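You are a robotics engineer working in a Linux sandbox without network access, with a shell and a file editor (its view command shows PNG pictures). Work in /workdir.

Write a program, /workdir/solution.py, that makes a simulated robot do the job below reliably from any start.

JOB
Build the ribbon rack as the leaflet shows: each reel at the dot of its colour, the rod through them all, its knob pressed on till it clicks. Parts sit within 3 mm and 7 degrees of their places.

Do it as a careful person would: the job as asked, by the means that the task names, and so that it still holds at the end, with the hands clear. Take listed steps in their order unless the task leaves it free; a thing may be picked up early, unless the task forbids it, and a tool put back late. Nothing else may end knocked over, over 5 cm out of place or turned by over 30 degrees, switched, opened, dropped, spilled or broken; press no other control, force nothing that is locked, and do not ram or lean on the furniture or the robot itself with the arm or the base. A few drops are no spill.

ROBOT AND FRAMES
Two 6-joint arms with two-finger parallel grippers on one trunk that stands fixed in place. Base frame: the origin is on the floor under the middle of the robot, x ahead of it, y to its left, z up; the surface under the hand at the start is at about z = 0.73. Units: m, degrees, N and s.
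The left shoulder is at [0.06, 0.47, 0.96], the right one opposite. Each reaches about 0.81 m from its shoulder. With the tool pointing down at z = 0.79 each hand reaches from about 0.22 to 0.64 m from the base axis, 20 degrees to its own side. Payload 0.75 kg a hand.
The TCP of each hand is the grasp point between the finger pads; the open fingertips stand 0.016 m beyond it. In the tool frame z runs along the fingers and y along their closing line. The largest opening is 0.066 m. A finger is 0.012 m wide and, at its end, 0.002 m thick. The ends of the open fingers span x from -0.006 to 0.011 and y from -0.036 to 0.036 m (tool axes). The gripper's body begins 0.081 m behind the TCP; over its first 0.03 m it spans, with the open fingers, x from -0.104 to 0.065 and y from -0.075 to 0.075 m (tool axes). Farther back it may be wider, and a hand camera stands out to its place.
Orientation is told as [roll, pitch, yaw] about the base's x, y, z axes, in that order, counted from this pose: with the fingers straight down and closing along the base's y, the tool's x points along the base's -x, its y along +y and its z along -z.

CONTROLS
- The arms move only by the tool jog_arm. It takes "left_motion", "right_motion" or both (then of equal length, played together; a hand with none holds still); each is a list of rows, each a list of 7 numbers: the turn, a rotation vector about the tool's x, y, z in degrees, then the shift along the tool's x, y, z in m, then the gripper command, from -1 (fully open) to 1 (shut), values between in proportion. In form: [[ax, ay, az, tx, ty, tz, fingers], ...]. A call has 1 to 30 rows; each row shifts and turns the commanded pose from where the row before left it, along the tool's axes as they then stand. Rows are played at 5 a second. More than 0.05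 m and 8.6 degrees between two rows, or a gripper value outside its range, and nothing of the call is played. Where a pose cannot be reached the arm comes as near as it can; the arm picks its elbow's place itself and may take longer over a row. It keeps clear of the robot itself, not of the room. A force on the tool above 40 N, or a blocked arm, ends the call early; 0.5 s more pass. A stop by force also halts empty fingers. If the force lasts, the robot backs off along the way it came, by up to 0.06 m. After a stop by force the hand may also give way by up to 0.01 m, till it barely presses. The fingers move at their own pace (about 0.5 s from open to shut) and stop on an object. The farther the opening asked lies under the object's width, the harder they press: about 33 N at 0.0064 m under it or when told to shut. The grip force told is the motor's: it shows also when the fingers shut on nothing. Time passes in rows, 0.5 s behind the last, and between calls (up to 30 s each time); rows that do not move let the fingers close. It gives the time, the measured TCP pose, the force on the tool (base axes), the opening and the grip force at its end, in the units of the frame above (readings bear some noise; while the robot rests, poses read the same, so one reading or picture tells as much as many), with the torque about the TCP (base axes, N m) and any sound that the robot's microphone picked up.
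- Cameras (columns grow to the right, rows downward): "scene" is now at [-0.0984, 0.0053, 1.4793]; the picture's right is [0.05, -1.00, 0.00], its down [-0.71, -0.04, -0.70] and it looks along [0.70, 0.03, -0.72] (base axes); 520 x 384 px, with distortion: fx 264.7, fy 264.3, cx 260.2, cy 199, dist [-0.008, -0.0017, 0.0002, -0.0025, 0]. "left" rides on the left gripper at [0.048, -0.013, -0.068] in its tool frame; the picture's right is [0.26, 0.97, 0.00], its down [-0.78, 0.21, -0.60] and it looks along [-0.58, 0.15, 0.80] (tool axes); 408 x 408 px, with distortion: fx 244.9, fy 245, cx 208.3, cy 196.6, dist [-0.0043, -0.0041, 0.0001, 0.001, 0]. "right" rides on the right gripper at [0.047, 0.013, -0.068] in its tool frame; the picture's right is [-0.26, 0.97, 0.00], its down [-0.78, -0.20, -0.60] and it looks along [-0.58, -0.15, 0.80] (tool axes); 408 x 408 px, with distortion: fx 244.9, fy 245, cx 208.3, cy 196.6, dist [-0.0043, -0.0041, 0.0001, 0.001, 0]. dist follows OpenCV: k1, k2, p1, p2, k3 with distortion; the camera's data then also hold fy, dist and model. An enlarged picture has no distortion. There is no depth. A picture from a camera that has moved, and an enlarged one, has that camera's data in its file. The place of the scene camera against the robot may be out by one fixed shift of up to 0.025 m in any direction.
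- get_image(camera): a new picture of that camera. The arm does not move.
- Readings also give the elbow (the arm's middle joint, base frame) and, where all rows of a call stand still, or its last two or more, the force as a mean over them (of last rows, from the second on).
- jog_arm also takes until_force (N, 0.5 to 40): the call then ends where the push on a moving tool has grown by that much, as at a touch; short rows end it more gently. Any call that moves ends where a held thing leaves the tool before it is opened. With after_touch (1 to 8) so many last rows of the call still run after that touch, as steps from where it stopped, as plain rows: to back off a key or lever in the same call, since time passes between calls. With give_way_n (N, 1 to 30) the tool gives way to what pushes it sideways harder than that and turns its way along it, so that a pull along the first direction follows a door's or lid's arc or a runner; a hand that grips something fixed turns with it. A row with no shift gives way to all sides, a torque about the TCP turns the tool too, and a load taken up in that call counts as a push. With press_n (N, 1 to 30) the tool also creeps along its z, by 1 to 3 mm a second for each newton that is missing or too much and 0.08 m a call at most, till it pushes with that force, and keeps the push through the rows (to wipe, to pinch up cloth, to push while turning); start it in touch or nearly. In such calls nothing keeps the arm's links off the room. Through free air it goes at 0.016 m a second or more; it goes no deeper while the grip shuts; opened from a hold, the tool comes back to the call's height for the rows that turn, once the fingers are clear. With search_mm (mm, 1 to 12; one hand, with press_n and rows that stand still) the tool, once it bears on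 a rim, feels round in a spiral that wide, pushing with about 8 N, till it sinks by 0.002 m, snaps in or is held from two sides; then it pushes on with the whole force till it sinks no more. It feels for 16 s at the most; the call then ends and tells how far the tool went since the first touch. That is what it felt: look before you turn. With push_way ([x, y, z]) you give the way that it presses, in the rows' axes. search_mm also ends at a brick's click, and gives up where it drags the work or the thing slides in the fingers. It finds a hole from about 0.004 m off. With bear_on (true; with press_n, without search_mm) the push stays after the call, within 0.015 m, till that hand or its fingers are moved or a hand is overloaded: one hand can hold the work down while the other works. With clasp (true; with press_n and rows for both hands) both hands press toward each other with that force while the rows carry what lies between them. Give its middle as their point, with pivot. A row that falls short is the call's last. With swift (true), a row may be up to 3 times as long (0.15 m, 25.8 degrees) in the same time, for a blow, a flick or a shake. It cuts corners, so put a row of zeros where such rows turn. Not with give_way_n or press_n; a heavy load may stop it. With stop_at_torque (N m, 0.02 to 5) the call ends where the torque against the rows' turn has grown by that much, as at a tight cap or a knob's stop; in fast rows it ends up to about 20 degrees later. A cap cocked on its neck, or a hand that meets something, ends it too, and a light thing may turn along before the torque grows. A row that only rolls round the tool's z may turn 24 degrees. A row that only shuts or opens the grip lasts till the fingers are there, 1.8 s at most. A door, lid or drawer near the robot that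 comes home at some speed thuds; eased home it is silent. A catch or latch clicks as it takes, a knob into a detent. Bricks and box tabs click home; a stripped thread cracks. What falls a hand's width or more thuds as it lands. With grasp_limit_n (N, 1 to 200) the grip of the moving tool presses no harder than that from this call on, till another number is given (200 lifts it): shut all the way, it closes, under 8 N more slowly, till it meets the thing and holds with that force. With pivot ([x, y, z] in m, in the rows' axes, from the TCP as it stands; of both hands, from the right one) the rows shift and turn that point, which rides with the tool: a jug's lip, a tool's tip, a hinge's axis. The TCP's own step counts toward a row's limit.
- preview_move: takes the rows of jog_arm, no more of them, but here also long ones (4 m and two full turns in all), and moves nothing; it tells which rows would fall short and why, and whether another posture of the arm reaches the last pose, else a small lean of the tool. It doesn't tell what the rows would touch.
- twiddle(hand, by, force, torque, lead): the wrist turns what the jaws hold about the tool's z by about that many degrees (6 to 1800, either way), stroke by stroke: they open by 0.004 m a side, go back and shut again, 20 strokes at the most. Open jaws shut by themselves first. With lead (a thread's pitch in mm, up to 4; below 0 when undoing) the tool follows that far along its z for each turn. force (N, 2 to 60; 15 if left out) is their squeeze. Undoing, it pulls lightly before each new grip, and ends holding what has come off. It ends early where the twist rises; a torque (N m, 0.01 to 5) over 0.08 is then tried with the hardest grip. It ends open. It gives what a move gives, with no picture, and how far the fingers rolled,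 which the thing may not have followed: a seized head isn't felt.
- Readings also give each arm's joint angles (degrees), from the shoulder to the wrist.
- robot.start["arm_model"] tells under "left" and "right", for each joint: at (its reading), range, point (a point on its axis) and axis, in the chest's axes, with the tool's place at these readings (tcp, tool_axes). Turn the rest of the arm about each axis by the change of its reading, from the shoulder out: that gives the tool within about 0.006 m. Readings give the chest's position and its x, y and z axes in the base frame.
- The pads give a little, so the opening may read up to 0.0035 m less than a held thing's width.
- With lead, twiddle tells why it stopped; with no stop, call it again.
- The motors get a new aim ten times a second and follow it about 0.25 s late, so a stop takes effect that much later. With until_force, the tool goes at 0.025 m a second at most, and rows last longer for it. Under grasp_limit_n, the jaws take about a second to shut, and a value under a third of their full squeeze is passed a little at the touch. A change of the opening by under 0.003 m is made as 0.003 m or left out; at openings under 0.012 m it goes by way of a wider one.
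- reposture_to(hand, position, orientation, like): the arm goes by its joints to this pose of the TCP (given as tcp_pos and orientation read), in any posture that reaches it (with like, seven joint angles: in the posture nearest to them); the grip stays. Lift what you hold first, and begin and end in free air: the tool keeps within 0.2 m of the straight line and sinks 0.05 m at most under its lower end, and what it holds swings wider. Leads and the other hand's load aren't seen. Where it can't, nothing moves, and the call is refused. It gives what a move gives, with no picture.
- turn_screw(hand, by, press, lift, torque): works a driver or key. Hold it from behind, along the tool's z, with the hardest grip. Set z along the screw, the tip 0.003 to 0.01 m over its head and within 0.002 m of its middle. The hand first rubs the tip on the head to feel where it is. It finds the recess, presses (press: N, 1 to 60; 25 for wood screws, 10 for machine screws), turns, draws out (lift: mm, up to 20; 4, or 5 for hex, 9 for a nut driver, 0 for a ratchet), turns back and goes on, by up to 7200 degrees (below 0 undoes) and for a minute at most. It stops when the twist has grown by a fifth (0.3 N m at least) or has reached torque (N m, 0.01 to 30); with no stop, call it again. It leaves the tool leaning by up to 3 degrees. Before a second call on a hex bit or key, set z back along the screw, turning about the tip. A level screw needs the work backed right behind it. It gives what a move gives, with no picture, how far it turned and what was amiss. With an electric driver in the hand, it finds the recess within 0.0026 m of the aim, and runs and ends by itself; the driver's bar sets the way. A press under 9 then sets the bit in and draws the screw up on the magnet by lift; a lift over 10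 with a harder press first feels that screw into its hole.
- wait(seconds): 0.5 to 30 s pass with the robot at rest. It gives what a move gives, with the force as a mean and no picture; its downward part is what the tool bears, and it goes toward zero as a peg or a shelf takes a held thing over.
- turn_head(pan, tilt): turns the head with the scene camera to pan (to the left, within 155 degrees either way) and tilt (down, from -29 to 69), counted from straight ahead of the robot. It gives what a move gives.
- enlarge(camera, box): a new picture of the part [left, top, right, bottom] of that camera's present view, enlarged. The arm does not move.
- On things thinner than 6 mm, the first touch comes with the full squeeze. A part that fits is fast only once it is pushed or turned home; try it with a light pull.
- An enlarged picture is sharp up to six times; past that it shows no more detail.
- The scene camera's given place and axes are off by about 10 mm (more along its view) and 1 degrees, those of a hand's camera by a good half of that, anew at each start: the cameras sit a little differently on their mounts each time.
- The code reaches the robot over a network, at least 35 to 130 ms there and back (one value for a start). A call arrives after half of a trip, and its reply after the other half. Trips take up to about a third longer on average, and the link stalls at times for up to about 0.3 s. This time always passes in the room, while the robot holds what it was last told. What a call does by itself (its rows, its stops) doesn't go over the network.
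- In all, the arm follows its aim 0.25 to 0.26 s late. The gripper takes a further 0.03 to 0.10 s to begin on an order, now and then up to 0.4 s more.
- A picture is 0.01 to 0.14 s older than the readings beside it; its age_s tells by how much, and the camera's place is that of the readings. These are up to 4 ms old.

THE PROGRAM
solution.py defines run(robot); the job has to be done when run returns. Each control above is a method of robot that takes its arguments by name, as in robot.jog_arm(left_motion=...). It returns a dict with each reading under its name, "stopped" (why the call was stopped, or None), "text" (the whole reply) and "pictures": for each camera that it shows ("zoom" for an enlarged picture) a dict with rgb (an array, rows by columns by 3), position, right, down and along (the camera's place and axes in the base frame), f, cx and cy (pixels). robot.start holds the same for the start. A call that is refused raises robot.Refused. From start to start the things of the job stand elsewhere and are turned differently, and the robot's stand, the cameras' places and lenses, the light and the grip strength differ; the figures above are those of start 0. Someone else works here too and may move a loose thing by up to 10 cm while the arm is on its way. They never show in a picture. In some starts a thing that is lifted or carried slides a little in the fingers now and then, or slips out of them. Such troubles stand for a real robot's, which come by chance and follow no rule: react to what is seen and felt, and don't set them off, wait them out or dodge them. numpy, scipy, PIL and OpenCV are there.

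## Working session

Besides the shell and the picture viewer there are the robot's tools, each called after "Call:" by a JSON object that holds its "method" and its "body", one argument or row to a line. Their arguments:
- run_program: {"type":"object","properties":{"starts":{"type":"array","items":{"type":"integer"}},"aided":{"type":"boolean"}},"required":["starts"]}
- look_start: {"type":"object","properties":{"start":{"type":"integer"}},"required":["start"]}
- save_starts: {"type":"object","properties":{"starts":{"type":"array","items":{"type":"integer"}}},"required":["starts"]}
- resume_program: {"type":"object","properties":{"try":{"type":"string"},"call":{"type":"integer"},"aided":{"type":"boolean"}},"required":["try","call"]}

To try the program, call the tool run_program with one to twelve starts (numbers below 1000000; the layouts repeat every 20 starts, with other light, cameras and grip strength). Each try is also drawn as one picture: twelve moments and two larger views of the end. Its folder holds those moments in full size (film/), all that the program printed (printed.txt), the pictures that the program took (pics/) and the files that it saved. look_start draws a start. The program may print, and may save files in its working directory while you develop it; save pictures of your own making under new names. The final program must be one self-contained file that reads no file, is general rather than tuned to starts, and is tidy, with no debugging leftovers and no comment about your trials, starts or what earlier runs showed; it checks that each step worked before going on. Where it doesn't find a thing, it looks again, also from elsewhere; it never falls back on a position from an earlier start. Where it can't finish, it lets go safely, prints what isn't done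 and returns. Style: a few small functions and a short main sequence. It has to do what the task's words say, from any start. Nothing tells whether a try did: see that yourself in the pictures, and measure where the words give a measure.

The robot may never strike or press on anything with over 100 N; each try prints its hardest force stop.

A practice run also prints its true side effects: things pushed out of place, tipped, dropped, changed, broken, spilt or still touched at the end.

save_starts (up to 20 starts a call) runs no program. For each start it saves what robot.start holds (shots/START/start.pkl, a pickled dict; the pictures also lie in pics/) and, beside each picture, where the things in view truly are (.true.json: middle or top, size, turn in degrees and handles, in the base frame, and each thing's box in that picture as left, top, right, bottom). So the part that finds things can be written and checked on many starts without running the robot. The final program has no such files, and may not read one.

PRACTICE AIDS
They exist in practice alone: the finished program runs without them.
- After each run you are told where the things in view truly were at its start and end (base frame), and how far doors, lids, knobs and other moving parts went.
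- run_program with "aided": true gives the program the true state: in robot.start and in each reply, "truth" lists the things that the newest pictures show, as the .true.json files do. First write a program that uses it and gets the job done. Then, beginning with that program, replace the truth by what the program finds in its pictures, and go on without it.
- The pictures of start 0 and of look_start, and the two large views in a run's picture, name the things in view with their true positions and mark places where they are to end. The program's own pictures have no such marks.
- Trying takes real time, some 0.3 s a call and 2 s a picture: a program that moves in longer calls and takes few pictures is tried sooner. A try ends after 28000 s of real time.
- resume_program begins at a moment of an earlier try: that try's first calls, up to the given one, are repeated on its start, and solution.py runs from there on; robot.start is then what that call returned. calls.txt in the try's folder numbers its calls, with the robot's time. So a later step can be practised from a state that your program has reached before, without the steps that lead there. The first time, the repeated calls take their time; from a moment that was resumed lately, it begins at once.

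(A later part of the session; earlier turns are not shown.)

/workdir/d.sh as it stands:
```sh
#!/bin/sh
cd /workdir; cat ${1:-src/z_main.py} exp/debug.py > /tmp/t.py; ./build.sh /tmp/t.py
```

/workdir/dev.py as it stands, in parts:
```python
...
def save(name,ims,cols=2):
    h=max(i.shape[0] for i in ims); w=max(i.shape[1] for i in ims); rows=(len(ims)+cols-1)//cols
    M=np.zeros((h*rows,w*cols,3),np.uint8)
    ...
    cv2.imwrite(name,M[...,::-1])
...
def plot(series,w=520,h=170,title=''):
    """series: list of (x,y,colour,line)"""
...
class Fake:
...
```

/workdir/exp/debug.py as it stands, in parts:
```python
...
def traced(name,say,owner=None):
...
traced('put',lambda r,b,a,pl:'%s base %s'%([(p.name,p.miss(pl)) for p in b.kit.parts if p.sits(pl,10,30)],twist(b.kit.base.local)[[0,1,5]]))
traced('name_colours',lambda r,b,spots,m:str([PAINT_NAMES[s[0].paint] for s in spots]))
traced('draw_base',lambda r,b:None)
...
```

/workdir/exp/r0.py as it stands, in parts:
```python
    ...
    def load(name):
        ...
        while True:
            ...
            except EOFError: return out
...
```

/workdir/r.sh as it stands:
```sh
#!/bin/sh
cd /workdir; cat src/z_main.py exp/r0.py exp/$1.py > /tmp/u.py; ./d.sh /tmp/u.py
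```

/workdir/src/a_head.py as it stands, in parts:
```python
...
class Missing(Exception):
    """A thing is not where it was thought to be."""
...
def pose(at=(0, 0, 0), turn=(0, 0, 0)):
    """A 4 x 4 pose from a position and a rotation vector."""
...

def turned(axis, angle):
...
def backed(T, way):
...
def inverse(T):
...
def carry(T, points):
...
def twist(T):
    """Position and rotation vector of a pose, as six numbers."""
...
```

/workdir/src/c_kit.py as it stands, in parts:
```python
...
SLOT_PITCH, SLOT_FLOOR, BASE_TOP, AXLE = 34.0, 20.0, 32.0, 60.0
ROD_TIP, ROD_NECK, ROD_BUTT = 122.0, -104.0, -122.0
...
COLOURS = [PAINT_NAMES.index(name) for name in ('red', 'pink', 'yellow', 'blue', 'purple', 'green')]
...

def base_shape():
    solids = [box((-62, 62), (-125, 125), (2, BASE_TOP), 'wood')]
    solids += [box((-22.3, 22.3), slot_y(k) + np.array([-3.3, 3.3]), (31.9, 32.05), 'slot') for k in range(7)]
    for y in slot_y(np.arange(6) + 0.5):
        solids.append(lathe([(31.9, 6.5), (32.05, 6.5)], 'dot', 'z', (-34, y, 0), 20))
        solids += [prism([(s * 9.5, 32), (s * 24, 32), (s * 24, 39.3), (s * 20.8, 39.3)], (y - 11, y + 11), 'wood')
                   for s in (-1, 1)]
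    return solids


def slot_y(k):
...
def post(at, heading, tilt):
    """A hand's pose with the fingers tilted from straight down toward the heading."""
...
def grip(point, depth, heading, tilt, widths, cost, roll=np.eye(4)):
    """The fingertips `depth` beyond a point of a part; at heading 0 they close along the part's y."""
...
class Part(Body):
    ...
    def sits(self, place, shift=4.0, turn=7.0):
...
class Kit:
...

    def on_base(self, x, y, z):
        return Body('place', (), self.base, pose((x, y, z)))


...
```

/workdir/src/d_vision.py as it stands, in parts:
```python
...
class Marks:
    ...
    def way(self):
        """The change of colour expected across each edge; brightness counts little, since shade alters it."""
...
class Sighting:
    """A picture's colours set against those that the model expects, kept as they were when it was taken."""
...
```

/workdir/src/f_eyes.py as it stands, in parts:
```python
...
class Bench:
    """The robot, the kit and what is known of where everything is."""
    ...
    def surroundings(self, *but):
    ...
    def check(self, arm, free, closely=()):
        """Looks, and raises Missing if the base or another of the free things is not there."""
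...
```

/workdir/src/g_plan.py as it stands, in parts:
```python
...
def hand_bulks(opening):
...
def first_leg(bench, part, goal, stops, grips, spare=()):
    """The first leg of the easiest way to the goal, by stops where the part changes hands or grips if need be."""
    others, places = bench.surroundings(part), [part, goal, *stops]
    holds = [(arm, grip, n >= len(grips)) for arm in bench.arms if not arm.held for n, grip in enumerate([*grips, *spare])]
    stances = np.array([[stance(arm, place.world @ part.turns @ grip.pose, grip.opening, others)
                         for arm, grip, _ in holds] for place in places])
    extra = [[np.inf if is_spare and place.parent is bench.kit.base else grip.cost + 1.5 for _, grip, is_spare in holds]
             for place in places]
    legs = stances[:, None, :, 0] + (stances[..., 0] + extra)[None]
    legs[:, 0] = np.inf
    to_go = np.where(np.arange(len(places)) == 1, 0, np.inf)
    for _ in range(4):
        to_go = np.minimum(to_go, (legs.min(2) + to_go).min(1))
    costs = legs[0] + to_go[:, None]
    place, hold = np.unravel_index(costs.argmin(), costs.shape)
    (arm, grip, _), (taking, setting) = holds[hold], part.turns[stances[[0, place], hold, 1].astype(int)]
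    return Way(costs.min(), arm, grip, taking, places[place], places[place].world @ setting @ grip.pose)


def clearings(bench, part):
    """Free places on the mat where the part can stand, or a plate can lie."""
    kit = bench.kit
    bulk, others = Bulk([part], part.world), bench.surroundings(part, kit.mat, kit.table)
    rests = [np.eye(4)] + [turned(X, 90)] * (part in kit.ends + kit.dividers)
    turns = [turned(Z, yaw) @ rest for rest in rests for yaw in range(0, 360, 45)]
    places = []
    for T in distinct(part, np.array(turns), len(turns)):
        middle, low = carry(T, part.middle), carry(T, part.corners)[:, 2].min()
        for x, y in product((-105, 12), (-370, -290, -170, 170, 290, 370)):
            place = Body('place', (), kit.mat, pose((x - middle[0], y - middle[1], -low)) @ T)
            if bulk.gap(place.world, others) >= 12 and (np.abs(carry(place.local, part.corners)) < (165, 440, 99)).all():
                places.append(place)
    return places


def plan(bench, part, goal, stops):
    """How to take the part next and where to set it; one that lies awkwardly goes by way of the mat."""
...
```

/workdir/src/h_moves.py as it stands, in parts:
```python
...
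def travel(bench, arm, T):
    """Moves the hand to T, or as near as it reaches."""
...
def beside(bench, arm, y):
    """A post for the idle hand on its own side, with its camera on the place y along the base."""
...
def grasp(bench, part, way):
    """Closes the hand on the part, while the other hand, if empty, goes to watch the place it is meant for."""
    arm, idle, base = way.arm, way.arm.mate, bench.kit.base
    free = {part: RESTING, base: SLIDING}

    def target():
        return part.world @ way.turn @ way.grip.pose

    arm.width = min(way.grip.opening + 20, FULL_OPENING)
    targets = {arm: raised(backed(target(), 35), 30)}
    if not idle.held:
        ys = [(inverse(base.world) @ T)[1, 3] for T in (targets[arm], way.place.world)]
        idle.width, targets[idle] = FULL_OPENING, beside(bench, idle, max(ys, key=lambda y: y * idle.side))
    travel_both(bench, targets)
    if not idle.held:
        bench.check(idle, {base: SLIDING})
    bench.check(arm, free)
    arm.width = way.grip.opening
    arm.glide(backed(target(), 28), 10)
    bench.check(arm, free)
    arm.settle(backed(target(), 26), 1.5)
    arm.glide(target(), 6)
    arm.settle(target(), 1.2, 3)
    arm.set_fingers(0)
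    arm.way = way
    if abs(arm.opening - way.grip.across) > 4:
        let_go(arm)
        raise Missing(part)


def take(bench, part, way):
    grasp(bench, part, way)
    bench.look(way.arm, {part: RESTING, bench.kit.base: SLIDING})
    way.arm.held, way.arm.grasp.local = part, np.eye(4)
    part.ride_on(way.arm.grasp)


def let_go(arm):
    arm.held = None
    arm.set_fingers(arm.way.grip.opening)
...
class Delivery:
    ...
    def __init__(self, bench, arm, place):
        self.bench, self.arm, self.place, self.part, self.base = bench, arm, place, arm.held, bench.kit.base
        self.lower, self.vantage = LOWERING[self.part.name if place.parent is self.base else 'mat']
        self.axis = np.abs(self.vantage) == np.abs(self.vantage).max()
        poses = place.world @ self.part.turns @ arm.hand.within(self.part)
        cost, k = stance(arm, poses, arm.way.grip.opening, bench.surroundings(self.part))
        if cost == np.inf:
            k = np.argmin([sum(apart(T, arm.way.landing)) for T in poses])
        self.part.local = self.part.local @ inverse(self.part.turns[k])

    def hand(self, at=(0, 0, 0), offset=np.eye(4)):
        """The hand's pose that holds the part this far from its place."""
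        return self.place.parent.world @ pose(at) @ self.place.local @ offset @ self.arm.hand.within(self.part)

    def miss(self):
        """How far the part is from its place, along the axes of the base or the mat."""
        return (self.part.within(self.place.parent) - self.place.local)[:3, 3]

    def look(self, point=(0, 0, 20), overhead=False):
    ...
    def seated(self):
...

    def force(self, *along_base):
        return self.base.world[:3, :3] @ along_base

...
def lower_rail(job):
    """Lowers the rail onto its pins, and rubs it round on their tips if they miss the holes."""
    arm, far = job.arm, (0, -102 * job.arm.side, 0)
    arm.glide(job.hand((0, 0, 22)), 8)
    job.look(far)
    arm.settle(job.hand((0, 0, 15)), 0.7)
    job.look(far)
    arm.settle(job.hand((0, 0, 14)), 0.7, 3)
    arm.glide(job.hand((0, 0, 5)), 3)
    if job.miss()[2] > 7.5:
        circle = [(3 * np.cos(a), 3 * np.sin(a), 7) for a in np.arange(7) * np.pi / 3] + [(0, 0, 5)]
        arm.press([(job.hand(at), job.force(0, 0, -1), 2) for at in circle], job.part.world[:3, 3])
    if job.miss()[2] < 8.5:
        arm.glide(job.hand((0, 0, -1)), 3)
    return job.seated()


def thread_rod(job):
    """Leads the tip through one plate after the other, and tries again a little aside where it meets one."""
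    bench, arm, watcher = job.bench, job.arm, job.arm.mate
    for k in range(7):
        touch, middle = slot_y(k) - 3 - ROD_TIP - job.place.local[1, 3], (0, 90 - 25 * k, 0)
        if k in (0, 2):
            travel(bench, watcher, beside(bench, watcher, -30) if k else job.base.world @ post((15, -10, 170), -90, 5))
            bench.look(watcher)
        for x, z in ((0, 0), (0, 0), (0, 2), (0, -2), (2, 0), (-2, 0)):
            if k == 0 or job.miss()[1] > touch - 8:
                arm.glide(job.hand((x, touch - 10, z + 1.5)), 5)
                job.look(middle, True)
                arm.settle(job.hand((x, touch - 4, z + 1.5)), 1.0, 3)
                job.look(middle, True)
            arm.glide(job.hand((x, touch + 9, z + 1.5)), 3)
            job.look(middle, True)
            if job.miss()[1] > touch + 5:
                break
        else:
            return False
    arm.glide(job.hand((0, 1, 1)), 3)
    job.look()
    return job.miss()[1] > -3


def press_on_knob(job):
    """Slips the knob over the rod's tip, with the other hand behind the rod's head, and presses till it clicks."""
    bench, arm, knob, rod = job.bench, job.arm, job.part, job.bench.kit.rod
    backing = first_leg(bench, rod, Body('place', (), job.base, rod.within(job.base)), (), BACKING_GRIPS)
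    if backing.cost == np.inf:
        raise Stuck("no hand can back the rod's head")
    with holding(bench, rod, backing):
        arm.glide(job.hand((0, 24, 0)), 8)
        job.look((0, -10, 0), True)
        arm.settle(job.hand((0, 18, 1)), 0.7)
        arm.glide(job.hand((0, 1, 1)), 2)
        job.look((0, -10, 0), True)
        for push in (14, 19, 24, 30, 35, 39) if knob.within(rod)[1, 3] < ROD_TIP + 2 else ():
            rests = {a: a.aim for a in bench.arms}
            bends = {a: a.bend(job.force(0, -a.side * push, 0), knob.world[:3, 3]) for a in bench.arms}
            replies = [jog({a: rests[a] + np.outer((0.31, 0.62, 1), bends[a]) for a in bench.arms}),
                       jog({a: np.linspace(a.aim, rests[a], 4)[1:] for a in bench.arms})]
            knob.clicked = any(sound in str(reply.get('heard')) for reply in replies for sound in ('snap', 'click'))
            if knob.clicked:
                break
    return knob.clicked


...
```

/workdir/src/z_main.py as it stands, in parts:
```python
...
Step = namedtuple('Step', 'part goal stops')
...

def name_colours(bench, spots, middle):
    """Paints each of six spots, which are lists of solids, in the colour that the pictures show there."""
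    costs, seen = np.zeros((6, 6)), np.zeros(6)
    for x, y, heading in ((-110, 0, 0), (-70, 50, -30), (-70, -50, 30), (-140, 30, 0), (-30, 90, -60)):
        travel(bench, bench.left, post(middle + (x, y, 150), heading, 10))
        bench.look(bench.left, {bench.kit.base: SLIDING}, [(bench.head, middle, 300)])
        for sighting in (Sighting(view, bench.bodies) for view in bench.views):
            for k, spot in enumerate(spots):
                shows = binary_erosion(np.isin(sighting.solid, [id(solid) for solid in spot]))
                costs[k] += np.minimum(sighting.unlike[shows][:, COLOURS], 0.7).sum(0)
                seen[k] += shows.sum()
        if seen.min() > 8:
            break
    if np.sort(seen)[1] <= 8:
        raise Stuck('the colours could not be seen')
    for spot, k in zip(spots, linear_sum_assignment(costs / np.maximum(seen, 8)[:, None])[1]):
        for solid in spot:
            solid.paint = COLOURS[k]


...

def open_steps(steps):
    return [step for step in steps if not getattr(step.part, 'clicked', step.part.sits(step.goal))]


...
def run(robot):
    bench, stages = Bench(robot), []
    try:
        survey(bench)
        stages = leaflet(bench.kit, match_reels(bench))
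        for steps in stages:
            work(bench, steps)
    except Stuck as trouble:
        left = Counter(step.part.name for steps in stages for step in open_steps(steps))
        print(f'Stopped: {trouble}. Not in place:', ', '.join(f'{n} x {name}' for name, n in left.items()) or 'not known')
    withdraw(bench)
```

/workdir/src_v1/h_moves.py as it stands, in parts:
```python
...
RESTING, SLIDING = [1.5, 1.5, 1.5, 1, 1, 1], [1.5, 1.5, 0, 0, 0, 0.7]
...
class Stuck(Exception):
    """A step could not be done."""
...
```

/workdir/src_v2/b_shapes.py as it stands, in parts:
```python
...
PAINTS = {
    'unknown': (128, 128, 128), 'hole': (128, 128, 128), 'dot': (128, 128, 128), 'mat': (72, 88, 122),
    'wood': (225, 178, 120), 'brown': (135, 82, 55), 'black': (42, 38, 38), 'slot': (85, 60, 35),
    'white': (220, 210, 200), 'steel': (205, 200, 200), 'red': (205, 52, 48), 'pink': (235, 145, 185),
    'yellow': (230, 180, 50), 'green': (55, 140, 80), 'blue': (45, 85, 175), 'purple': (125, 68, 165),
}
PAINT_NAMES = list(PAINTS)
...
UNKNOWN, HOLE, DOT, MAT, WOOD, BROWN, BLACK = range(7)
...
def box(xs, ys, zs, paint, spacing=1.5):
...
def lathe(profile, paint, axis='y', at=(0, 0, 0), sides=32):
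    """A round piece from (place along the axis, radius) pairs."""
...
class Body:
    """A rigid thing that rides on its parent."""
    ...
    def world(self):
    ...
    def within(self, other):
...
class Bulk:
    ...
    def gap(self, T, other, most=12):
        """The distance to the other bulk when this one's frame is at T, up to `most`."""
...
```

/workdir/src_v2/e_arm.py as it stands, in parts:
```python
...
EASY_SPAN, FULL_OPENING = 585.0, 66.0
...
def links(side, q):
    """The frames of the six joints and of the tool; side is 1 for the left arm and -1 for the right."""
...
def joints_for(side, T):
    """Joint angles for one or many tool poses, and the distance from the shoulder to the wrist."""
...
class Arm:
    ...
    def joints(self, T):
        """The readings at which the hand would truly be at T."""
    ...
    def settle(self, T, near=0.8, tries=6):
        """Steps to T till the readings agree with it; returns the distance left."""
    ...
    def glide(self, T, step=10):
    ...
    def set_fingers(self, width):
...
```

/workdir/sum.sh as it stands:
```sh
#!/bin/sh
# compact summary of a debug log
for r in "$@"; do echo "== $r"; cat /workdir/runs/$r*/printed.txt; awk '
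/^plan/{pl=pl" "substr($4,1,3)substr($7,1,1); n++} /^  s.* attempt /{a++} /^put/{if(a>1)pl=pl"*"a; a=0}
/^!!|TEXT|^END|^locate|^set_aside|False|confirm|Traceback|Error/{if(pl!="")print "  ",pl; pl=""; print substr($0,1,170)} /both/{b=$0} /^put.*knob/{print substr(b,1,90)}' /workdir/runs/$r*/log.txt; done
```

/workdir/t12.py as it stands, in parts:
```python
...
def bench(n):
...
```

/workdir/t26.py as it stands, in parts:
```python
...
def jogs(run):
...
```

View /workdir/pics/m1.png

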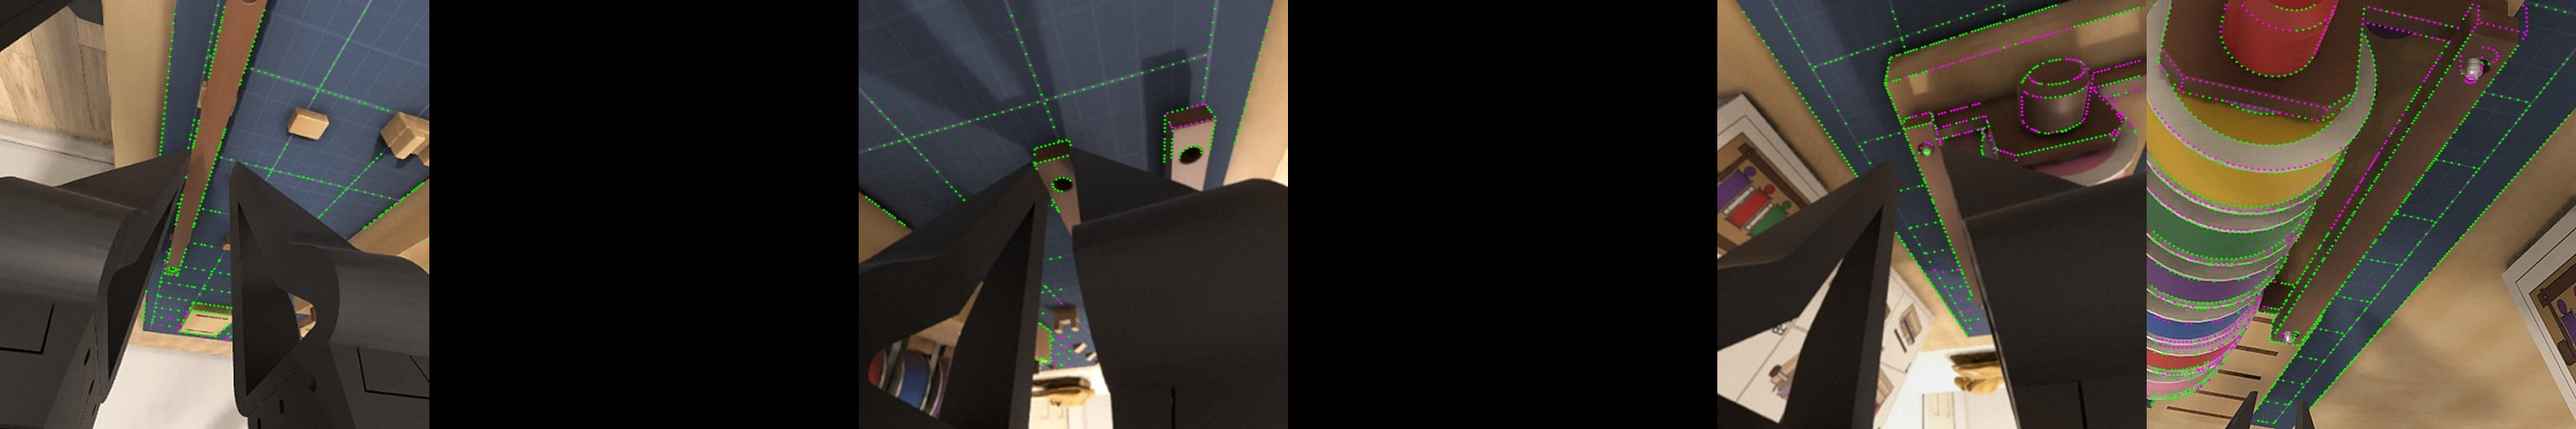

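```bash
cd /workdir; cat > t27.py <<'E'
from t26 import *
def track(run,name,last=10**9):
    s=1 if name=='left' else -1; C=None; out=[]
    for j in jogs(run):
        if name not in j['arms'] or j['c']>last: continue
        a=j['arms'][name]; FK=lambda q:links(s,q)[-1]
        if C is None: C=FK(a['q0'])
        D=C@inverse(FK(a['aim0'])); path=np.array([C]+[D@FK(q) for q in a['rows']]); C=path[-1]
        qc=joints_for(s,path)[0]
        out.append(dict(c=j['c'],who=j['who'],qc=qc,q0=a['q0'],q=a['q'],held=a['held'],force=a['force'],rows=a['rows'],aim0=a['aim0'],t=j['t']))
        if len(j['arms'])==2: break
    return out
if __name__=='__main__':
    ims=[]
    for run,name in (('030','left'),('030','right')):
        T=[t for t in track(run,name) if 'press' not in t['who']]
        e=np.array([t['qc'][-1]-t['q'] for t in T]); d=np.array([t['q']-t['q0'] for t in T]); dl=np.array([t['qc'][-1]-t['qc'][max(0,len(t['qc'])-3)] for t in T]); c=np.array([t['c'] for t in T])
        for k in range(6):
            up=(d[:,k]>0.08)&(dl[:,k]>0); dn=(d[:,k]<-0.08)&(dl[:,k]<0); no=~up&~dn
            ims.append(plot([(c[no],e[no,k],(170,170,170),0),(c[up],e[up,k],(255,0,0),0),(c[dn],e[dn,k],(0,0,255),0)],w=700,h=170,title=f'{name} q{k}'))
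    save('pics/m1.png',[ims[k+6*s] for k in range(6) for s in (0,1)],2)
E
python3 t27.py
```

```text
(no output)
```

View /workdir/pics/m1.png

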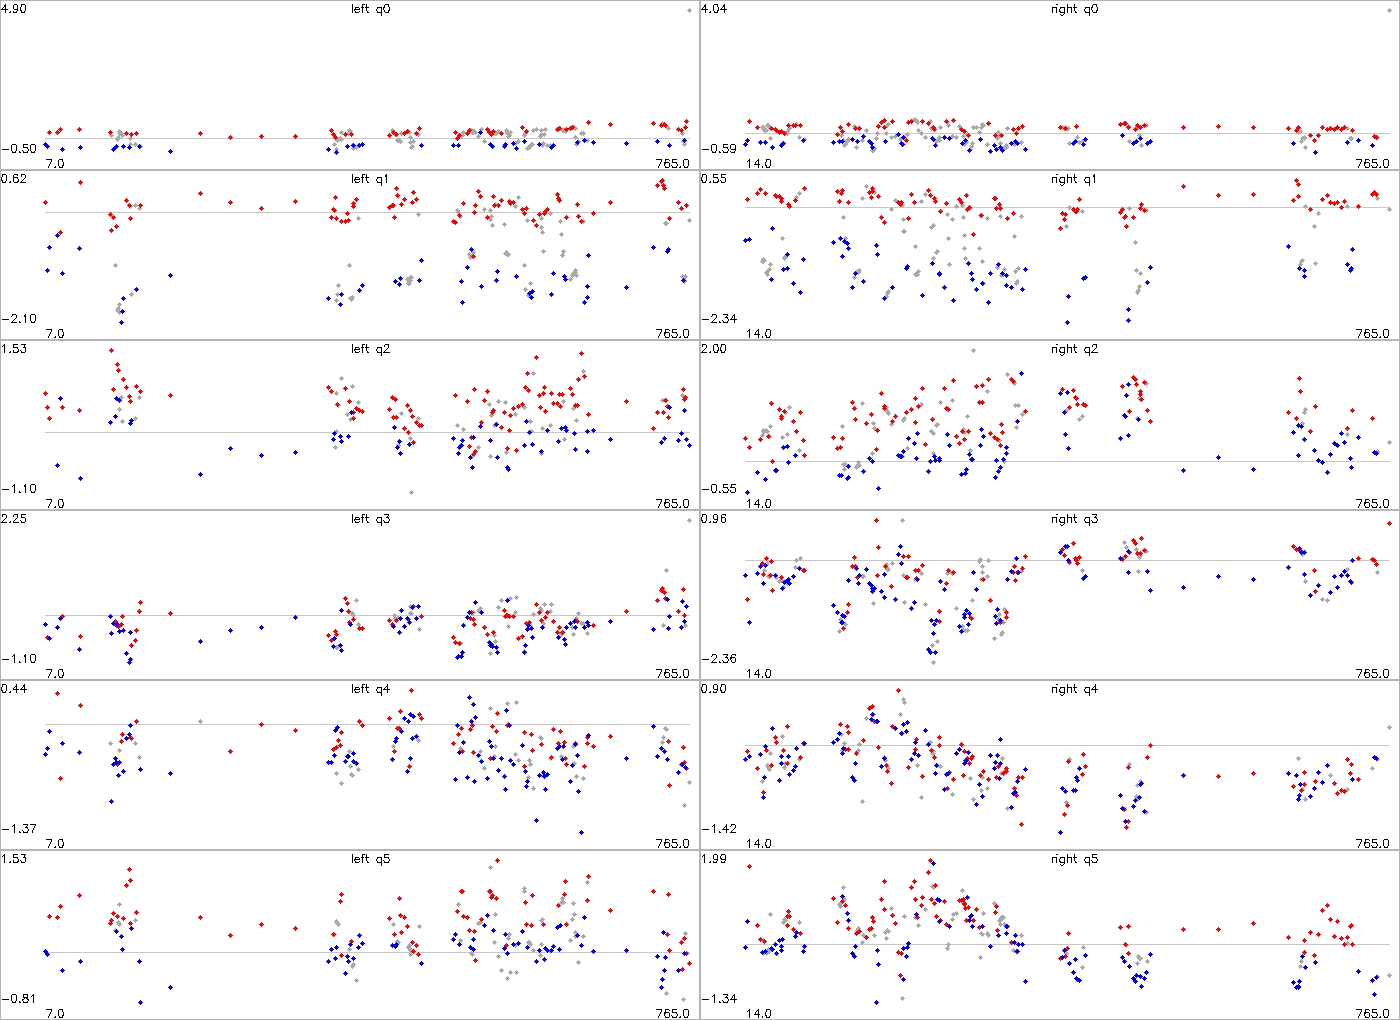

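```bash
cd /workdir && python3 - <<'E'
def sub(p,*pairs):
    s=open(p).read()
    for a,b in zip(pairs[::2],pairs[1::2]):
        assert s.count(a)==1,(p,a,s.count(a)); s=s.replace(a,b)
    open(p,'w').write(s)
open('ed.py','w').write('''def sub(p,*pairs):
    p='/workdir/'+p; s=open(p).read()
    for a,b in zip(pairs[::2],pairs[1::2]):
        assert s.count(a)==1,(p,a,s.count(a)); s=s.replace(a,b)
    open(p,'w').write(s)
def swap(p,start,end,new):
    p='/workdir/'+p; s=open(p).read(); i=s.index(start); j=s.index(end,i+1) if end else len(s)
    open(p,'w').write(s[:i]+new+s[j:])
''')
from ed import *
sub('src/c_kit.py','''def base_shape():
    solids = [box((-62, 62), (-125, 125), (2, BASE_TOP), 'wood')]
''','''def base_shape():
    """The base, with a row of dots on either side; the pictures tell which of the two rows is there."""
    solids = [box((-62, 62), (-125, 125), (2, BASE_TOP), 'wood')]
''','''        solids.append(lathe([(31.9, 6.5), (32.05, 6.5)], 'dot', 'z', (-34, y, 0), 20))
''','''        solids += [lathe([(31.9, 6.5), (32.05, 6.5)], 'dot', 'z', (x, y, 0), 20) for x in (-34, 34)]
''','''    def on_base(self, x, y, z):
        return Body('place', (), self.base, pose((x, y, z)))''','''    def on_base(self, x, y, z, turn=0):
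        return Body('place', (), self.base, turned(Z, turn) @ pose((x, y, z)))''')
sub('src/g_plan.py','''    """Free places on the mat where the part can stand, or a plate can lie."""''','''    """Free places on the mat where the part can rest; the knob stands on its bore, and a plate may also lie."""''',
'''    rests = [np.eye(4)] + [turned(X, 90)] * (part in kit.ends + kit.dividers)
    turns = [turned(Z, yaw) @ rest for rest in rests for yaw in range(0, 360, 45)]''',
'''    tilts = {'end': (0, 90), 'divider': (0, 90), 'knob': (90,)}.get(part.name, (0,))
    turns = [turned(Z, yaw) @ turned(X, tilt) for tilt in tilts for yaw in range(0, 360, 45)]''')
swap('src/z_main.py','def name_colours','def open_steps','''def colour_costs(bench, spots, middle):
    """For each spot, which is a list of solids, how unlike each paint it looks."""
    costs, seen = np.zeros((len(spots), len(PAINTS))), np.zeros(len(spots))
    for x, y, heading in ((-110, 0, 0), (-70, 50, -30), (-70, -50, 30), (-140, 30, 0), (-30, 90, -60)):
        travel(bench, bench.left, post(middle + (x, y, 150), heading, 10))
        bench.look(bench.left, {bench.kit.base: SLIDING}, [(bench.head, middle, 300)])
        for sighting in (Sighting(view, bench.bodies) for view in bench.views):
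            for k, spot in enumerate(spots):
                shows = binary_erosion(np.isin(sighting.solid, [id(solid) for solid in spot]))
                costs[k] += np.minimum(sighting.unlike[shows], 0.7).sum(0)
                seen[k] += shows.sum()
        if seen.min() > 8:
            break
    if (seen <= 8).sum() > len(spots) // 6:
        raise Stuck('the colours could not be seen')
    return costs / np.maximum(seen, 8)[:, None]


def share_colours(costs):
    return [COLOURS[k] for k in linear_sum_assignment(costs[:, COLOURS])[1]]


def match_reels(bench):
    """Returns the reels in the order of the dots that have their colours, and whether the base is turned round."""
    kit = bench.kit
    ribbons = [[solid for solid in reel.solids if solid.paint == DOT] for reel in kit.reels]
    colours = share_colours(colour_costs(bench, ribbons, np.mean([reel.world[:3, 3] for reel in kit.reels], 0)))
    for ribbon, colour in zip(ribbons, colours):
        for solid in ribbon:
            solid.paint = colour
    dots = [solid for solid in kit.base.solids if solid.paint == DOT]
    costs = colour_costs(bench, [[dot] for dot in dots], carry(kit.base.world, BASE_TOP * Z))
    row = (costs[:, WOOD] - costs[:, COLOURS].min(1)).reshape(6, 2).sum(0).argmax()
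    for dot, blank, colour in zip(dots[row::2], dots[1 - row::2], share_colours(costs[row::2])):
        dot.paint, blank.paint = colour, WOOD
    return [kit.reels[colours.index(dot.paint)] for dot in dots[row::2]], row == 1


def leaflet(kit, reels, turned_round):
    """The leaflet's steps in three stages; each stage locks in the parts of the one before."""
    slots = [kit.on_base(0, slot_y(k), SLOT_FLOOR) for k in (6, 0, 5, 4, 3, 2, 1)]
    bays = [kit.on_base(0, slot_y(k + 0.5), AXLE) for k in range(6)]
    standing = [Step(plate, slot, slots) for plate, slot in zip(kit.ends + kit.dividers, slots)]
    standing += [Step(reel, bay, bays) for reel, bay in zip(reels, bays)]
    rests = [Body('place', (), kit.mat, kit.rod.local @ turned(Z, turn)) for turn in (0, 180)]
    rod = Step(kit.rod, kit.on_base(0, -1, AXLE - 1, 180 * turned_round), rests)
    knob = Step(kit.knob, kit.on_base(0, 116, AXLE - 1, 180 * turned_round), [])
    return standing, [rod], [knob] + [Step(rail, kit.on_base(x, 0, 48), []) for rail, x in zip(kit.rails, (50, -50))]


''')
sub('src/z_main.py','leaflet(bench.kit, match_reels(bench))','leaflet(bench.kit, *match_reels(bench))')
swap('src/h_moves.py','''    bench.check(arm, free)
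    arm.width = way.grip.opening''','def take(','''    bench.check(arm, free)
    others, roomy = bench.surroundings(part), min(way.grip.opening + 10, FULL_OPENING)
    arm.width = max(roomy, way.grip.opening, key=lambda width: round(hand_bulks(width)[0].gap(target(), others, 4)))
    for _ in range(3):
        arm.glide(backed(target(), 28), 10)
        bench.check(arm, free)
        arm.settle(backed(target(), 26), 1.5)
        arm.glide(backed(target(), 12), 6)
        arm.settle(backed(target(), 11), 2.2, 2)
        arm.glide(target(), 6)
        if arm.settle(target(), 1.2, 3) < 3.5:
            break
    else:
        arm.glide(backed(target(), 32), 6)
        raise Missing(part)
    arm.set_fingers(0)
    arm.way = way
    if abs(arm.opening - way.grip.across) > 3.5:
        let_go(arm)
        raise Missing(part)


''')
sub('src/h_moves.py','''        self.axis = np.abs(self.vantage) == np.abs(self.vantage).max()
''','''        self.axis = np.abs(self.vantage) == np.abs(self.vantage).max()
        self.axes = place.local[:3, :3] if place.parent is self.base else np.eye(3)
''','''self.place.parent.world @ pose(at) @ self.place.local''','''self.place.parent.world @ pose(self.axes @ at) @ self.place.local''',
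'''    def miss(self):
        """How far the part is from its place, along the axes of the base or the mat."""
        return (self.part.within(self.place.parent) - self.place.local)[:3, 3]''','''    def miss(self, point=(0, 0, 0)):
        """How far a point of the part is from its place."""
        return carry(self.part.within(self.place.parent) - self.place.local, point) @ self.axes''',
'''    def force(self, *along_base):
        return self.base.world[:3, :3] @ along_base''','''    def force(self, *along_place):
        return self.place.world[:3, :3] @ along_place''',
'''        arm.glide(job.hand((0, 0, -1)), 3)
    return job.seated()


def thread_rod''','''        arm.glide(job.hand((0, 0, -1)), 3)
    job.look(far)
    return (np.abs([job.miss((0, y, 0)) for y in (-102, 102)]) < (4.5, 4.5, 8)).all()


def thread_rod''',
'''    bench, arm, watcher = job.bench, job.arm, job.arm.mate
    for k in range(7):
        touch, middle = slot_y(k) - 3 - ROD_TIP - job.place.local[1, 3], (0, 90 - 25 * k, 0)
        if k in (0, 2):
            travel(bench, watcher, beside(bench, watcher, -30) if k else job.base.world @ post((15, -10, 170), -90, 5))
''','''    bench, arm, watcher, s = job.bench, job.arm, job.arm.mate, job.arm.side
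    for k in range(7):
        touch, middle = slot_y(k) - 2 - ROD_TIP, (0, 90 - 25 * k, 0)
        if k in (0, 2):
            travel(bench, watcher, beside(bench, watcher, 30 * s) if k else job.base.world @ post((15, 10 * s, 170), 90 * s, 5))
''','''job.force(0, -a.side * push, 0)''','''job.force(0, -push if a is arm else push, 0)''')
sub('exp/debug.py',"traced('name_colours',lambda r,b,spots,m:str([PAINT_NAMES[s[0].paint] for s in spots]))",
"traced('colour_costs',lambda r,b,spots,m:' '.join('%s%.2f/%.2f'%(PAINT_NAMES[COLOURS[c[COLOURS].argmin()]][:2],c[COLOURS].min(),c[WOOD]) for c in r))\ntraced('match_reels',lambda r,b:'%s %s'%([b.kit.reels.index(x) for x in r[0]],r[1]))")
E
cat t22.py; cat t24.py
```

```text
from dev import *
import time
mats=pickle.load(open('mats.pkl','rb'))
for n in range(20):
  for bx,by in ((66,20),) if abs(mats[n][1][0,3]-56.5)>2 else ((56,0),):
    b=Bench(Fake(n)); kit=b.kit; kit.mat.local=mats[n][0]; kit.base.local=pose((bx,by*np.sign(mats[n][1][1,3]),0)); t=time.time()
    reels=[kit.reels[k] for k in (4,0,5,2,3,1)]; out=[]
    for steps in leaflet(kit,reels):
        for step in steps:
            legs=''
            for _ in range(5):
                others = [part for part in kit.parts if part is not step.part]
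                stops = [stop for stop in step.stops if not any(part.sits(stop, 8, 180) for part in others)]
                try: w=plan(b,step.part,step.goal,stops)
                except Stuck: legs+='X'; step.part.parent,step.part.local=kit.base,step.goal.local; break
                if not legs: legs='%.0f'%w.cost
                legs+=w.arm.name[0]+'m'*(w.place.parent is kit.mat)
                step.part.parent,step.part.local=w.place.parent,w.place.local
                if step.part.sits(step.goal): break
            out.append(step.part.name[:2]+legs)
            if step.part is kit.rod:
                b.left.held=kit.knob; out.append('back%.0f'%first_leg(b,kit.rod,step.goal,(),BACKING_GRIPS).cost); b.left.held=None
    print(n,kit.base.world[:2,3].round(0),' '.join(out),'%.0fs'%(time.time()-t))
from dev import *
import time
mats=pickle.load(open('mats.pkl','rb')); rng=np.random.default_rng(1)
def drop(part,x,y,R):
    T=turned(Z,rng.uniform(0,360))@R; m=carry(T,part.middle); part.parent=b.kit.mat; part.local=pose((x-m[0],y-m[1],-carry(T,part.corners)[:,2].min()))@T
I,FX,FY=np.eye(4),turned(X,90),turned(Y,90)
for idx,R,region in ((0,FX,(-130,60,-400,-140)),(2,FX,(-60,140,-400,-140)),(0,I,(-130,60,-400,-140)),(7,FX,(-130,140,140,400)),(7,I,(-130,140,140,400)),(13,I,(-130,0,-300,0)),(14,I,(-130,100,140,300)),(14,FX,(-130,100,140,300)),(15,I,(-150,-30,-100,100)),(15,FY,(-150,-30,-100,100))):
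  for trial in range(int(sys.argv[1]) if len(sys.argv)>1 else 3):
    n=rng.integers(20); b=Bench(Fake(n)); kit=b.kit; kit.mat.local=mats[n][0]; kit.base.local=pose((58,0,0))
    steps=sum(leaflet(kit,[kit.reels[k] for k in (4,0,5,2,3,1)]),[])
    for s in steps[:idx]: s.part.parent,s.part.local=kit.base,s.goal.local
    step=steps[idx]; part=step.part
    for _ in range(500):
        drop(part,rng.uniform(*region[:2]),rng.uniform(*region[2:]),R)
        if Bulk([part]).gap(np.eye(4),b.surroundings(part,kit.mat,kit.table))>1: break
    t=time.time(); legs='%s n%d %s: '%(part.name,n,twist(part.local).round(0))
    for _ in range(6):
        stops=[p for p in step.stops if not any(q.sits(p,8,180) for q in kit.parts if q is not part)]
        try: w=plan(b,part,step.goal,stops)
        except Stuck: legs+='XXXX'; break
        legs+='%.0f %s a%d t%d>%d %s | '%(w.cost,w.arm.name[0],w.grip.across,np.degrees(np.arccos(-(part.world@w.turn@w.grip.pose)[2,2])),np.degrees(np.arccos(-w.landing[2,2])),w.place.parent.name[0]+str(w.place.local[:2,3].round(0)))
        part.parent,part.local=w.place.parent,w.place.local
        if part.sits(step.goal): break
    print(legs,'%.0fs'%(time.time()-t),flush=True)
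```

```bash
cd /workdir && cat > t28.py <<'E'
from dev import *
import time
mats=pickle.load(open('mats.pkl','rb'))
for n in (1,3,19,0,9,11,17):
    b=Bench(Fake(n)); kit=b.kit; kit.mat.local=mats[n][0]; kit.base.local=pose((56,8*np.sign(mats[n][1][1,3]),0)); t=time.time()
    st=leaflet(kit,[kit.reels[k] for k in (4,0,5,2,3,1)][::-1],True)
    for s in st[0]: s.part.parent,s.part.local=kit.base,s.goal.local
    for step in st[1]+st[2][:1]:
        part=step.part; legs='%d %s: '%(n,part.name)
        for _ in range(5):
            try: w=plan(b,part,step.goal,step.stops)
            except Stuck: legs+='XXXX'; break
            H=part.world@w.turn@w.grip.pose
            legs+='%.0f %s a%d t%d>%d %s q%s>%s| '%(w.cost,w.arm.name[0],w.grip.across,np.degrees(np.arccos(-H[2,2]*.9999)),np.degrees(np.arccos(-w.landing[2,2]*.9999)),w.place.parent.name[0]+str(twist(w.place.local)[[0,1,3,5]].round(0)),w.arm.joints(H).round(0)[2:],w.arm.joints(w.landing).round(0)[2:])
            part.parent,part.local=w.place.parent,w.place.local
            if part.sits(step.goal): break
        print(legs.replace('.',''),'%.0fs'%(time.time()-t))
E
python3 t28.py
```

```text
1 rod: 7 l a7 t25>25 m[ 12 290   0 180] q[ 75  23  38 128]>[ 97 -23  61 -41]| 3 l a22 t25>25 b[  0   1   0 180] q[ 117   40   41 -124]>[ 83  29  46 -75]|  1s
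1 knob: 12 l a22 t40>50 m[-105  370   90    0] q[ 139  101   34 -156]>[123  44  64  19]| 8 l a22 t35>35 m[-105  170   90    0] q[112 -11  68 -11]>[100  36  62  42]| 5 r a22 t35>55 b[  -0 -116    0  180] q[ 55  26  35 136]>[  96   79   50 -126]|  4s
3 rod: 11 r a22 t5>11 m[-50  -0   0 180] q[104   6  41 -63]>[ 45 -12  72 150]| 5 l a22 t25>31 b[  0   1   0 180] q[ 71  25  42 -59]>[ 57   8  38 -55]|  0s
3 knob: 8 l a22 t45>45 m[-105  170   90    0] q[ 117   97   34 -140]>[ 81 -53  63 -57]| 4 r a22 t35>55 b[  -0 -116    0  180] q[ 74 -44  38 -99]>[  90   67   62 -127]|  1s
19 rod: 7 l a7 t0>0 m[ 12 290   0 180] q[ 70  -0  61 137]>[ 94  -0  48 -70]| 3 l a22 t25>25 b[  0   1   0 180] q[ 100   32   52 -122]>[ 76  29  54 -82]|  1s
19 knob: 9 l a22 t40>50 m[-105 -170   90    0] q[ 132   79   40 -148]>[ 67 -71  33 -83]| 3 r a22 t45>45 b[  -0 -116    0  180] q[ 97 -59  55 -50]>[  72   58   40 -104]|  1s
0 rod: 8 l a7 t25>31 m[ 12 290   0 180] q[ 79  28  40 114]>[ 89 -39  57 -21]| 3 l a22 t25>25 b[  0   1   0 180] q[ 101   34   48 -117]>[ 66  27  56 -74]|  1s
0 knob: 11 l a22 t40>50 m[-105  170   90    0] q[ 128   84   37 -143]>[110 -70  54 -37]| 7 r a22 t55>35 b[  -0 -116    0  180] q[ 56 -74  27 -89]>[ 70  40  52 -86]|  1s
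9 rod: 7 l a7 t0>0 m[ 12 290   0 180] q[ 73   0  60 138]>[ 98   0  47 -69]| 3 l a22 t25>25 b[  0   1   0 180] q[ 104   33   50 -124]>[ 80  29  52 -83]|  1s
9 knob: 9 l a22 t40>50 m[-105 -170   90    0] q[ 135   82   39 -151]>[ 68 -71  34 -81]| 3 r a22 t45>45 b[  -0 -116    0  180] q[ 97 -60  55 -50]>[  71   57   41 -104]|  1s
11 rod: 12 r a22 t5>20 m[-50  -0   0 180] q[104   6  41 -59]>[ 51 -22  66 161]| 4 l a22 t25>31 b[  0   1   0 180] q[ 72  26  43 -63]>[ 62  12  36 -61]|  0s
11 knob: 8 l a22 t45>45 m[-105  170   90    0] q[ 116   92   36 -139]>[ 85 -55  60 -56]| 3 r a22 t45>45 b[  -0 -116    0  180] q[ 75 -63  40 -79]>[  92   59   53 -116]|  1s
17 rod: 7 l a7 t0>10 m[ 12 290   0 180] q[ 78  -0  57 140]>[ 94   4  58 -71]| 3 l a22 t25>25 b[  0   1   0 180] q[ 111   35   47 -126]>[ 86  31  48 -83]|  1s
17 knob: 10 l a22 t35>55 m[-105 -170   90    0] q[ 139   83   33 -148]>[ 78 -97  28 -61]| 3 r a22 t35>55 b[  -0 -116    0  180] q[96 44 55 55]>[  77   73   49 -112]|  2s
```

```bash
cd /workdir && python3 - <<'E'
from ed import *
sub('src/g_plan.py','''        for x, y in product((-105, 12), (-370, -290, -170, 170, 290, 370)):
            place = Body('place',''','''        for x, y in [(-50, 0), *product((-105, 12), (-370, -290, -170, 170, 290, 370))]:
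            place = Body('clearing',''',
'''    legs = stances[:, None, :, 0] + (stances[..., 0] + extra)[None]
''','''    extra += np.array([[2.0 * (place.name == 'clearing')] for place in places])
    legs = stances[:, None, :, 0] + (stances[..., 0] + extra)[None]
''')
sub('t24.py',"[2,2])),np.degrees(np.arccos(-w.landing[2,2]))","[2,2]*.9999)),np.degrees(np.arccos(-w.landing[2,2]*.9999))","(4,0,5,2,3,1)]),[])","(4,0,5,2,3,1)],False),[])")
E
python3 t28.py | sed 's/ q\[[^|]*|/ |/g'; python3 t24.py 4 | sed 's/\.//g; s/  */ /g'; ./d.sh
```

```text
1 rod: 8 r a7 t30>0 m[-50  -0   0 180] | 3 l a22 t26>25 b[  0   1   0 180] |  1s
1 knob: 12 l a22 t45>45 m[-50   0  90   0] | 3 r a22 t35>55 b[  -0 -116    0  180] |  2s
3 rod: 11 r a22 t5>11 m[-50  -0   0 180] | 5 l a22 t25>31 b[  0   1   0 180] |  0s
3 knob: 10 l a22 t45>45 m[-105  170   90    0] | 4 r a22 t35>55 b[  -0 -116    0  180] |  1s
19 rod: 7 l a7 t0>20 m[-50  -0   0 180] | 3 l a22 t26>25 b[  0   1   0 180] |  1s
19 knob: 11 l a22 t40>50 m[-105 -170   90    0] | 3 r a22 t45>45 b[  -0 -116    0  180] |  1s
0 rod: 9 r a7 t40>10 m[-50  -0   0 180] | 3 l a22 t26>25 b[  0   1   0 180] |  1s
0 knob: 10 l a22 t45>45 m[-50   0  90   0] | 4 r a22 t45>45 b[  -0 -116    0  180] |  1s
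9 rod: 7 l a7 t0>20 m[-50  -0   0 180] | 3 l a22 t26>25 b[  0   1   0 180] |  1s
9 knob: 11 l a22 t40>50 m[-105 -170   90    0] | 3 r a22 t45>45 b[  -0 -116    0  180] |  2s
11 rod: 12 r a22 t5>20 m[-50  -0   0 180] | 4 l a22 t25>31 b[  0   1   0 180] |  0s
11 knob: 10 l a22 t45>45 m[-105  170   90    0] | 3 r a22 t45>45 b[  -0 -116    0  180] |  1s
17 rod: 7 l a7 t0>20 m[-50  -0   0 180] | 3 l a22 t26>25 b[  0   1   0 180] |  1s
17 knob: 11 l a22 t40>50 m[-50   0  90   0] | 4 r a22 t45>45 b[  -0 -116    0  180] |  2s
end n9 [ -11 -273 3 53 90 90]: 23 r a44 t0>0 m[-105 -197] | 15 l a44 t30>60 m[-105 170] | 3 l a6 t20>20 b[ 0 102] | 3s
end n10 [ -19 -264 3 64 76 76]: 20 r a44 t12>12 m[-105 -197] | 12 r a44 t30>60 m[-105 170] | 3 l a6 t28>28 b[ 0 102] | 3s
end n14 [ 5 -248 3 68 72 72]: 19 r a44 t0>0 m[-105 -197] | 11 r a44 t30>60 m[-105 170] | 3 l a6 t35>35 b[ 0 102] | 3s
end n3 [ 38 -350 3 79 -50 -50]: XXXX 1s
divider n1 [ -0 -362 3 83 -41 -41]: 14 r a44 t38>52 m[-105 170] | 3 l a6 t28>28 b[ 0 68] | 3s
divider n13 [ 16 -415 3 47 -96 -96]: 14 r a44 t38>52 m[-105 170] | 4 l a6 t42>42 b[ 0 68] | 3s
divider n5 [ 20 -220 3 90 7 7]: XXXX 3s
divider n14 [ -71 -172 3 81 46 46]: 13 r a44 t38>52 m[ 12 -170] | 4 r a6 t42>42 b[ 0 68] | 3s
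end n2 [ -48 -174 0 -0 -0 -132]: 10 r a6 t10>10 b[ 0 -34] | 5 l a6 t50>50 b[ 0 102] | 0s
end n7 [ 15 -219 0 0 0 46]: 9 r a6 t42>42 b[ 0 102] | 0s
end n2 [ -19 -182 0 -0 -0 -98]: 7 r a6 t42>42 b[0 0] | 4 l a6 t42>42 b[ 0 102] | 0s
end n7 [ 14 -245 0 0 0 -30]: 6 r a6 t50>50 b[ 0 102] | 0s
reel n19 [ 5 160 12 5 125 125]: 14 l a54 t26>64 m[-105 170] | 6 l a54 t24>32 b[ 0 -85] | 6s
reel n13 [ -73 175 12 2 -126 -126]: 11 l a54 t50>42 b[ 0 17] | 4 r a54 t28>25 b[ 0 -85] | 1s
reel n5 [ 68 189 12 37 105 105]: 10 l a54 t50>40 b[ 0 17] | 4 r a54 t28>24 b[ 0 -85] | 1s
reel n15 [-125 268 12 90 -8 -8]: 11 l a54 t50>42 b[ 0 51] | 4 r a54 t28>24 b[ 0 -85] | 1s
reel n15 [140 208 28 0 0 -54]: 11 l a24 t30>0 m[-105 170] | 5 r a54 t32>32 b[ 0 -85] | 5s
reel n5 [ 34 350 28 -0 -0 -133]: 10 l a24 t15>15 m[-105 170] | 5 r a54 t32>32 b[ 0 -85] | 6s
reel n8 [ 75 147 28 0 0 161]: 10 l a54 t21>27 b[ 0 17] | 5 r a54 t32>25 b[ 0 -85] | 1s
reel n7 [130 280 28 0 0 -81]: 7 l a54 t16>21 b[ 0 51] | 3 r a54 t25>24 b[ 0 -85] | 1s
rod n1 [ -6 -254 11 -0 -0 -176]: 6 r a7 t10>10 m[-50 -0] | 3 r a22 t20>18 b[ 0 -1] | 1s
rod n10 [-126 -171 11 -0 -0 -113]: 6 r a7 t10>10 m[-50 -0] | 3 r a22 t26>25 b[ 0 -1] | 1s
rod n3 [ -15 -205 11 0 0 8]: 3 r a22 t25>25 b[ 0 -1] | 0s
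rod n3 [-113 -184 11 0 0 122]: 6 r a7 t30>0 m[-50 -0] | 3 r a22 t26>25 b[ 0 -1] | 1s
knob n9 [-34 153 11 0 0 -26]: 3 l a22 t40>40 b[ 0 116] | 0s
knob n17 [ 13 159 11 0 0 41]: 4 l a22 t45>45 b[ 0 116] | 0s
knob n18 [-109 241 11 -0 -0 -138]: 6 l a22 t26>25 b[ 0 116] | 0s
knob n9 [-123 269 11 0 0 -77]: 4 l a22 t36>35 b[ 0 116] | 0s
knob n9 [ 24 251 11 81 46 46]: 3 l a22 t35>55 b[ 0 116] | 0s
knob n18 [-125 150 11 90 -10 -10]: 3 l a22 t35>55 b[ 0 116] | 0s
knob n8 [ 88 196 11 70 -68 -68]: 3 l a22 t35>55 b[ 0 116] | 0s
knob n12 [-115 167 11 64 76 76]: 3 l a22 t35>55 b[ 0 116] | 0s
rail n8 [-70 -68 4 0 0 159]: XXXX 0s
rail n11 [ -71 -99 4 -0 -0 -176]: 9 r a12 t0>0 b[50 0] | 0s
rail n14 [ -70 -87 4 -0 -0 -179]: 9 r a12 t0>0 b[50 0] | 0s
rail n14 [ -77 76 4 -0 -0 -174]: 9 r a12 t0>0 b[50 0] | 0s
rail n17 [-115 -69 6 125 5 -125]: XXXX 0s
rail n12 [-100 99 6 104 37 -104]: XXXX 0s
rail n8 [-69 57 6 -12 89 12]: XXXX 0s
rail n18 [ -84 -94 6 -123 9 123]: XXXX 0s
```

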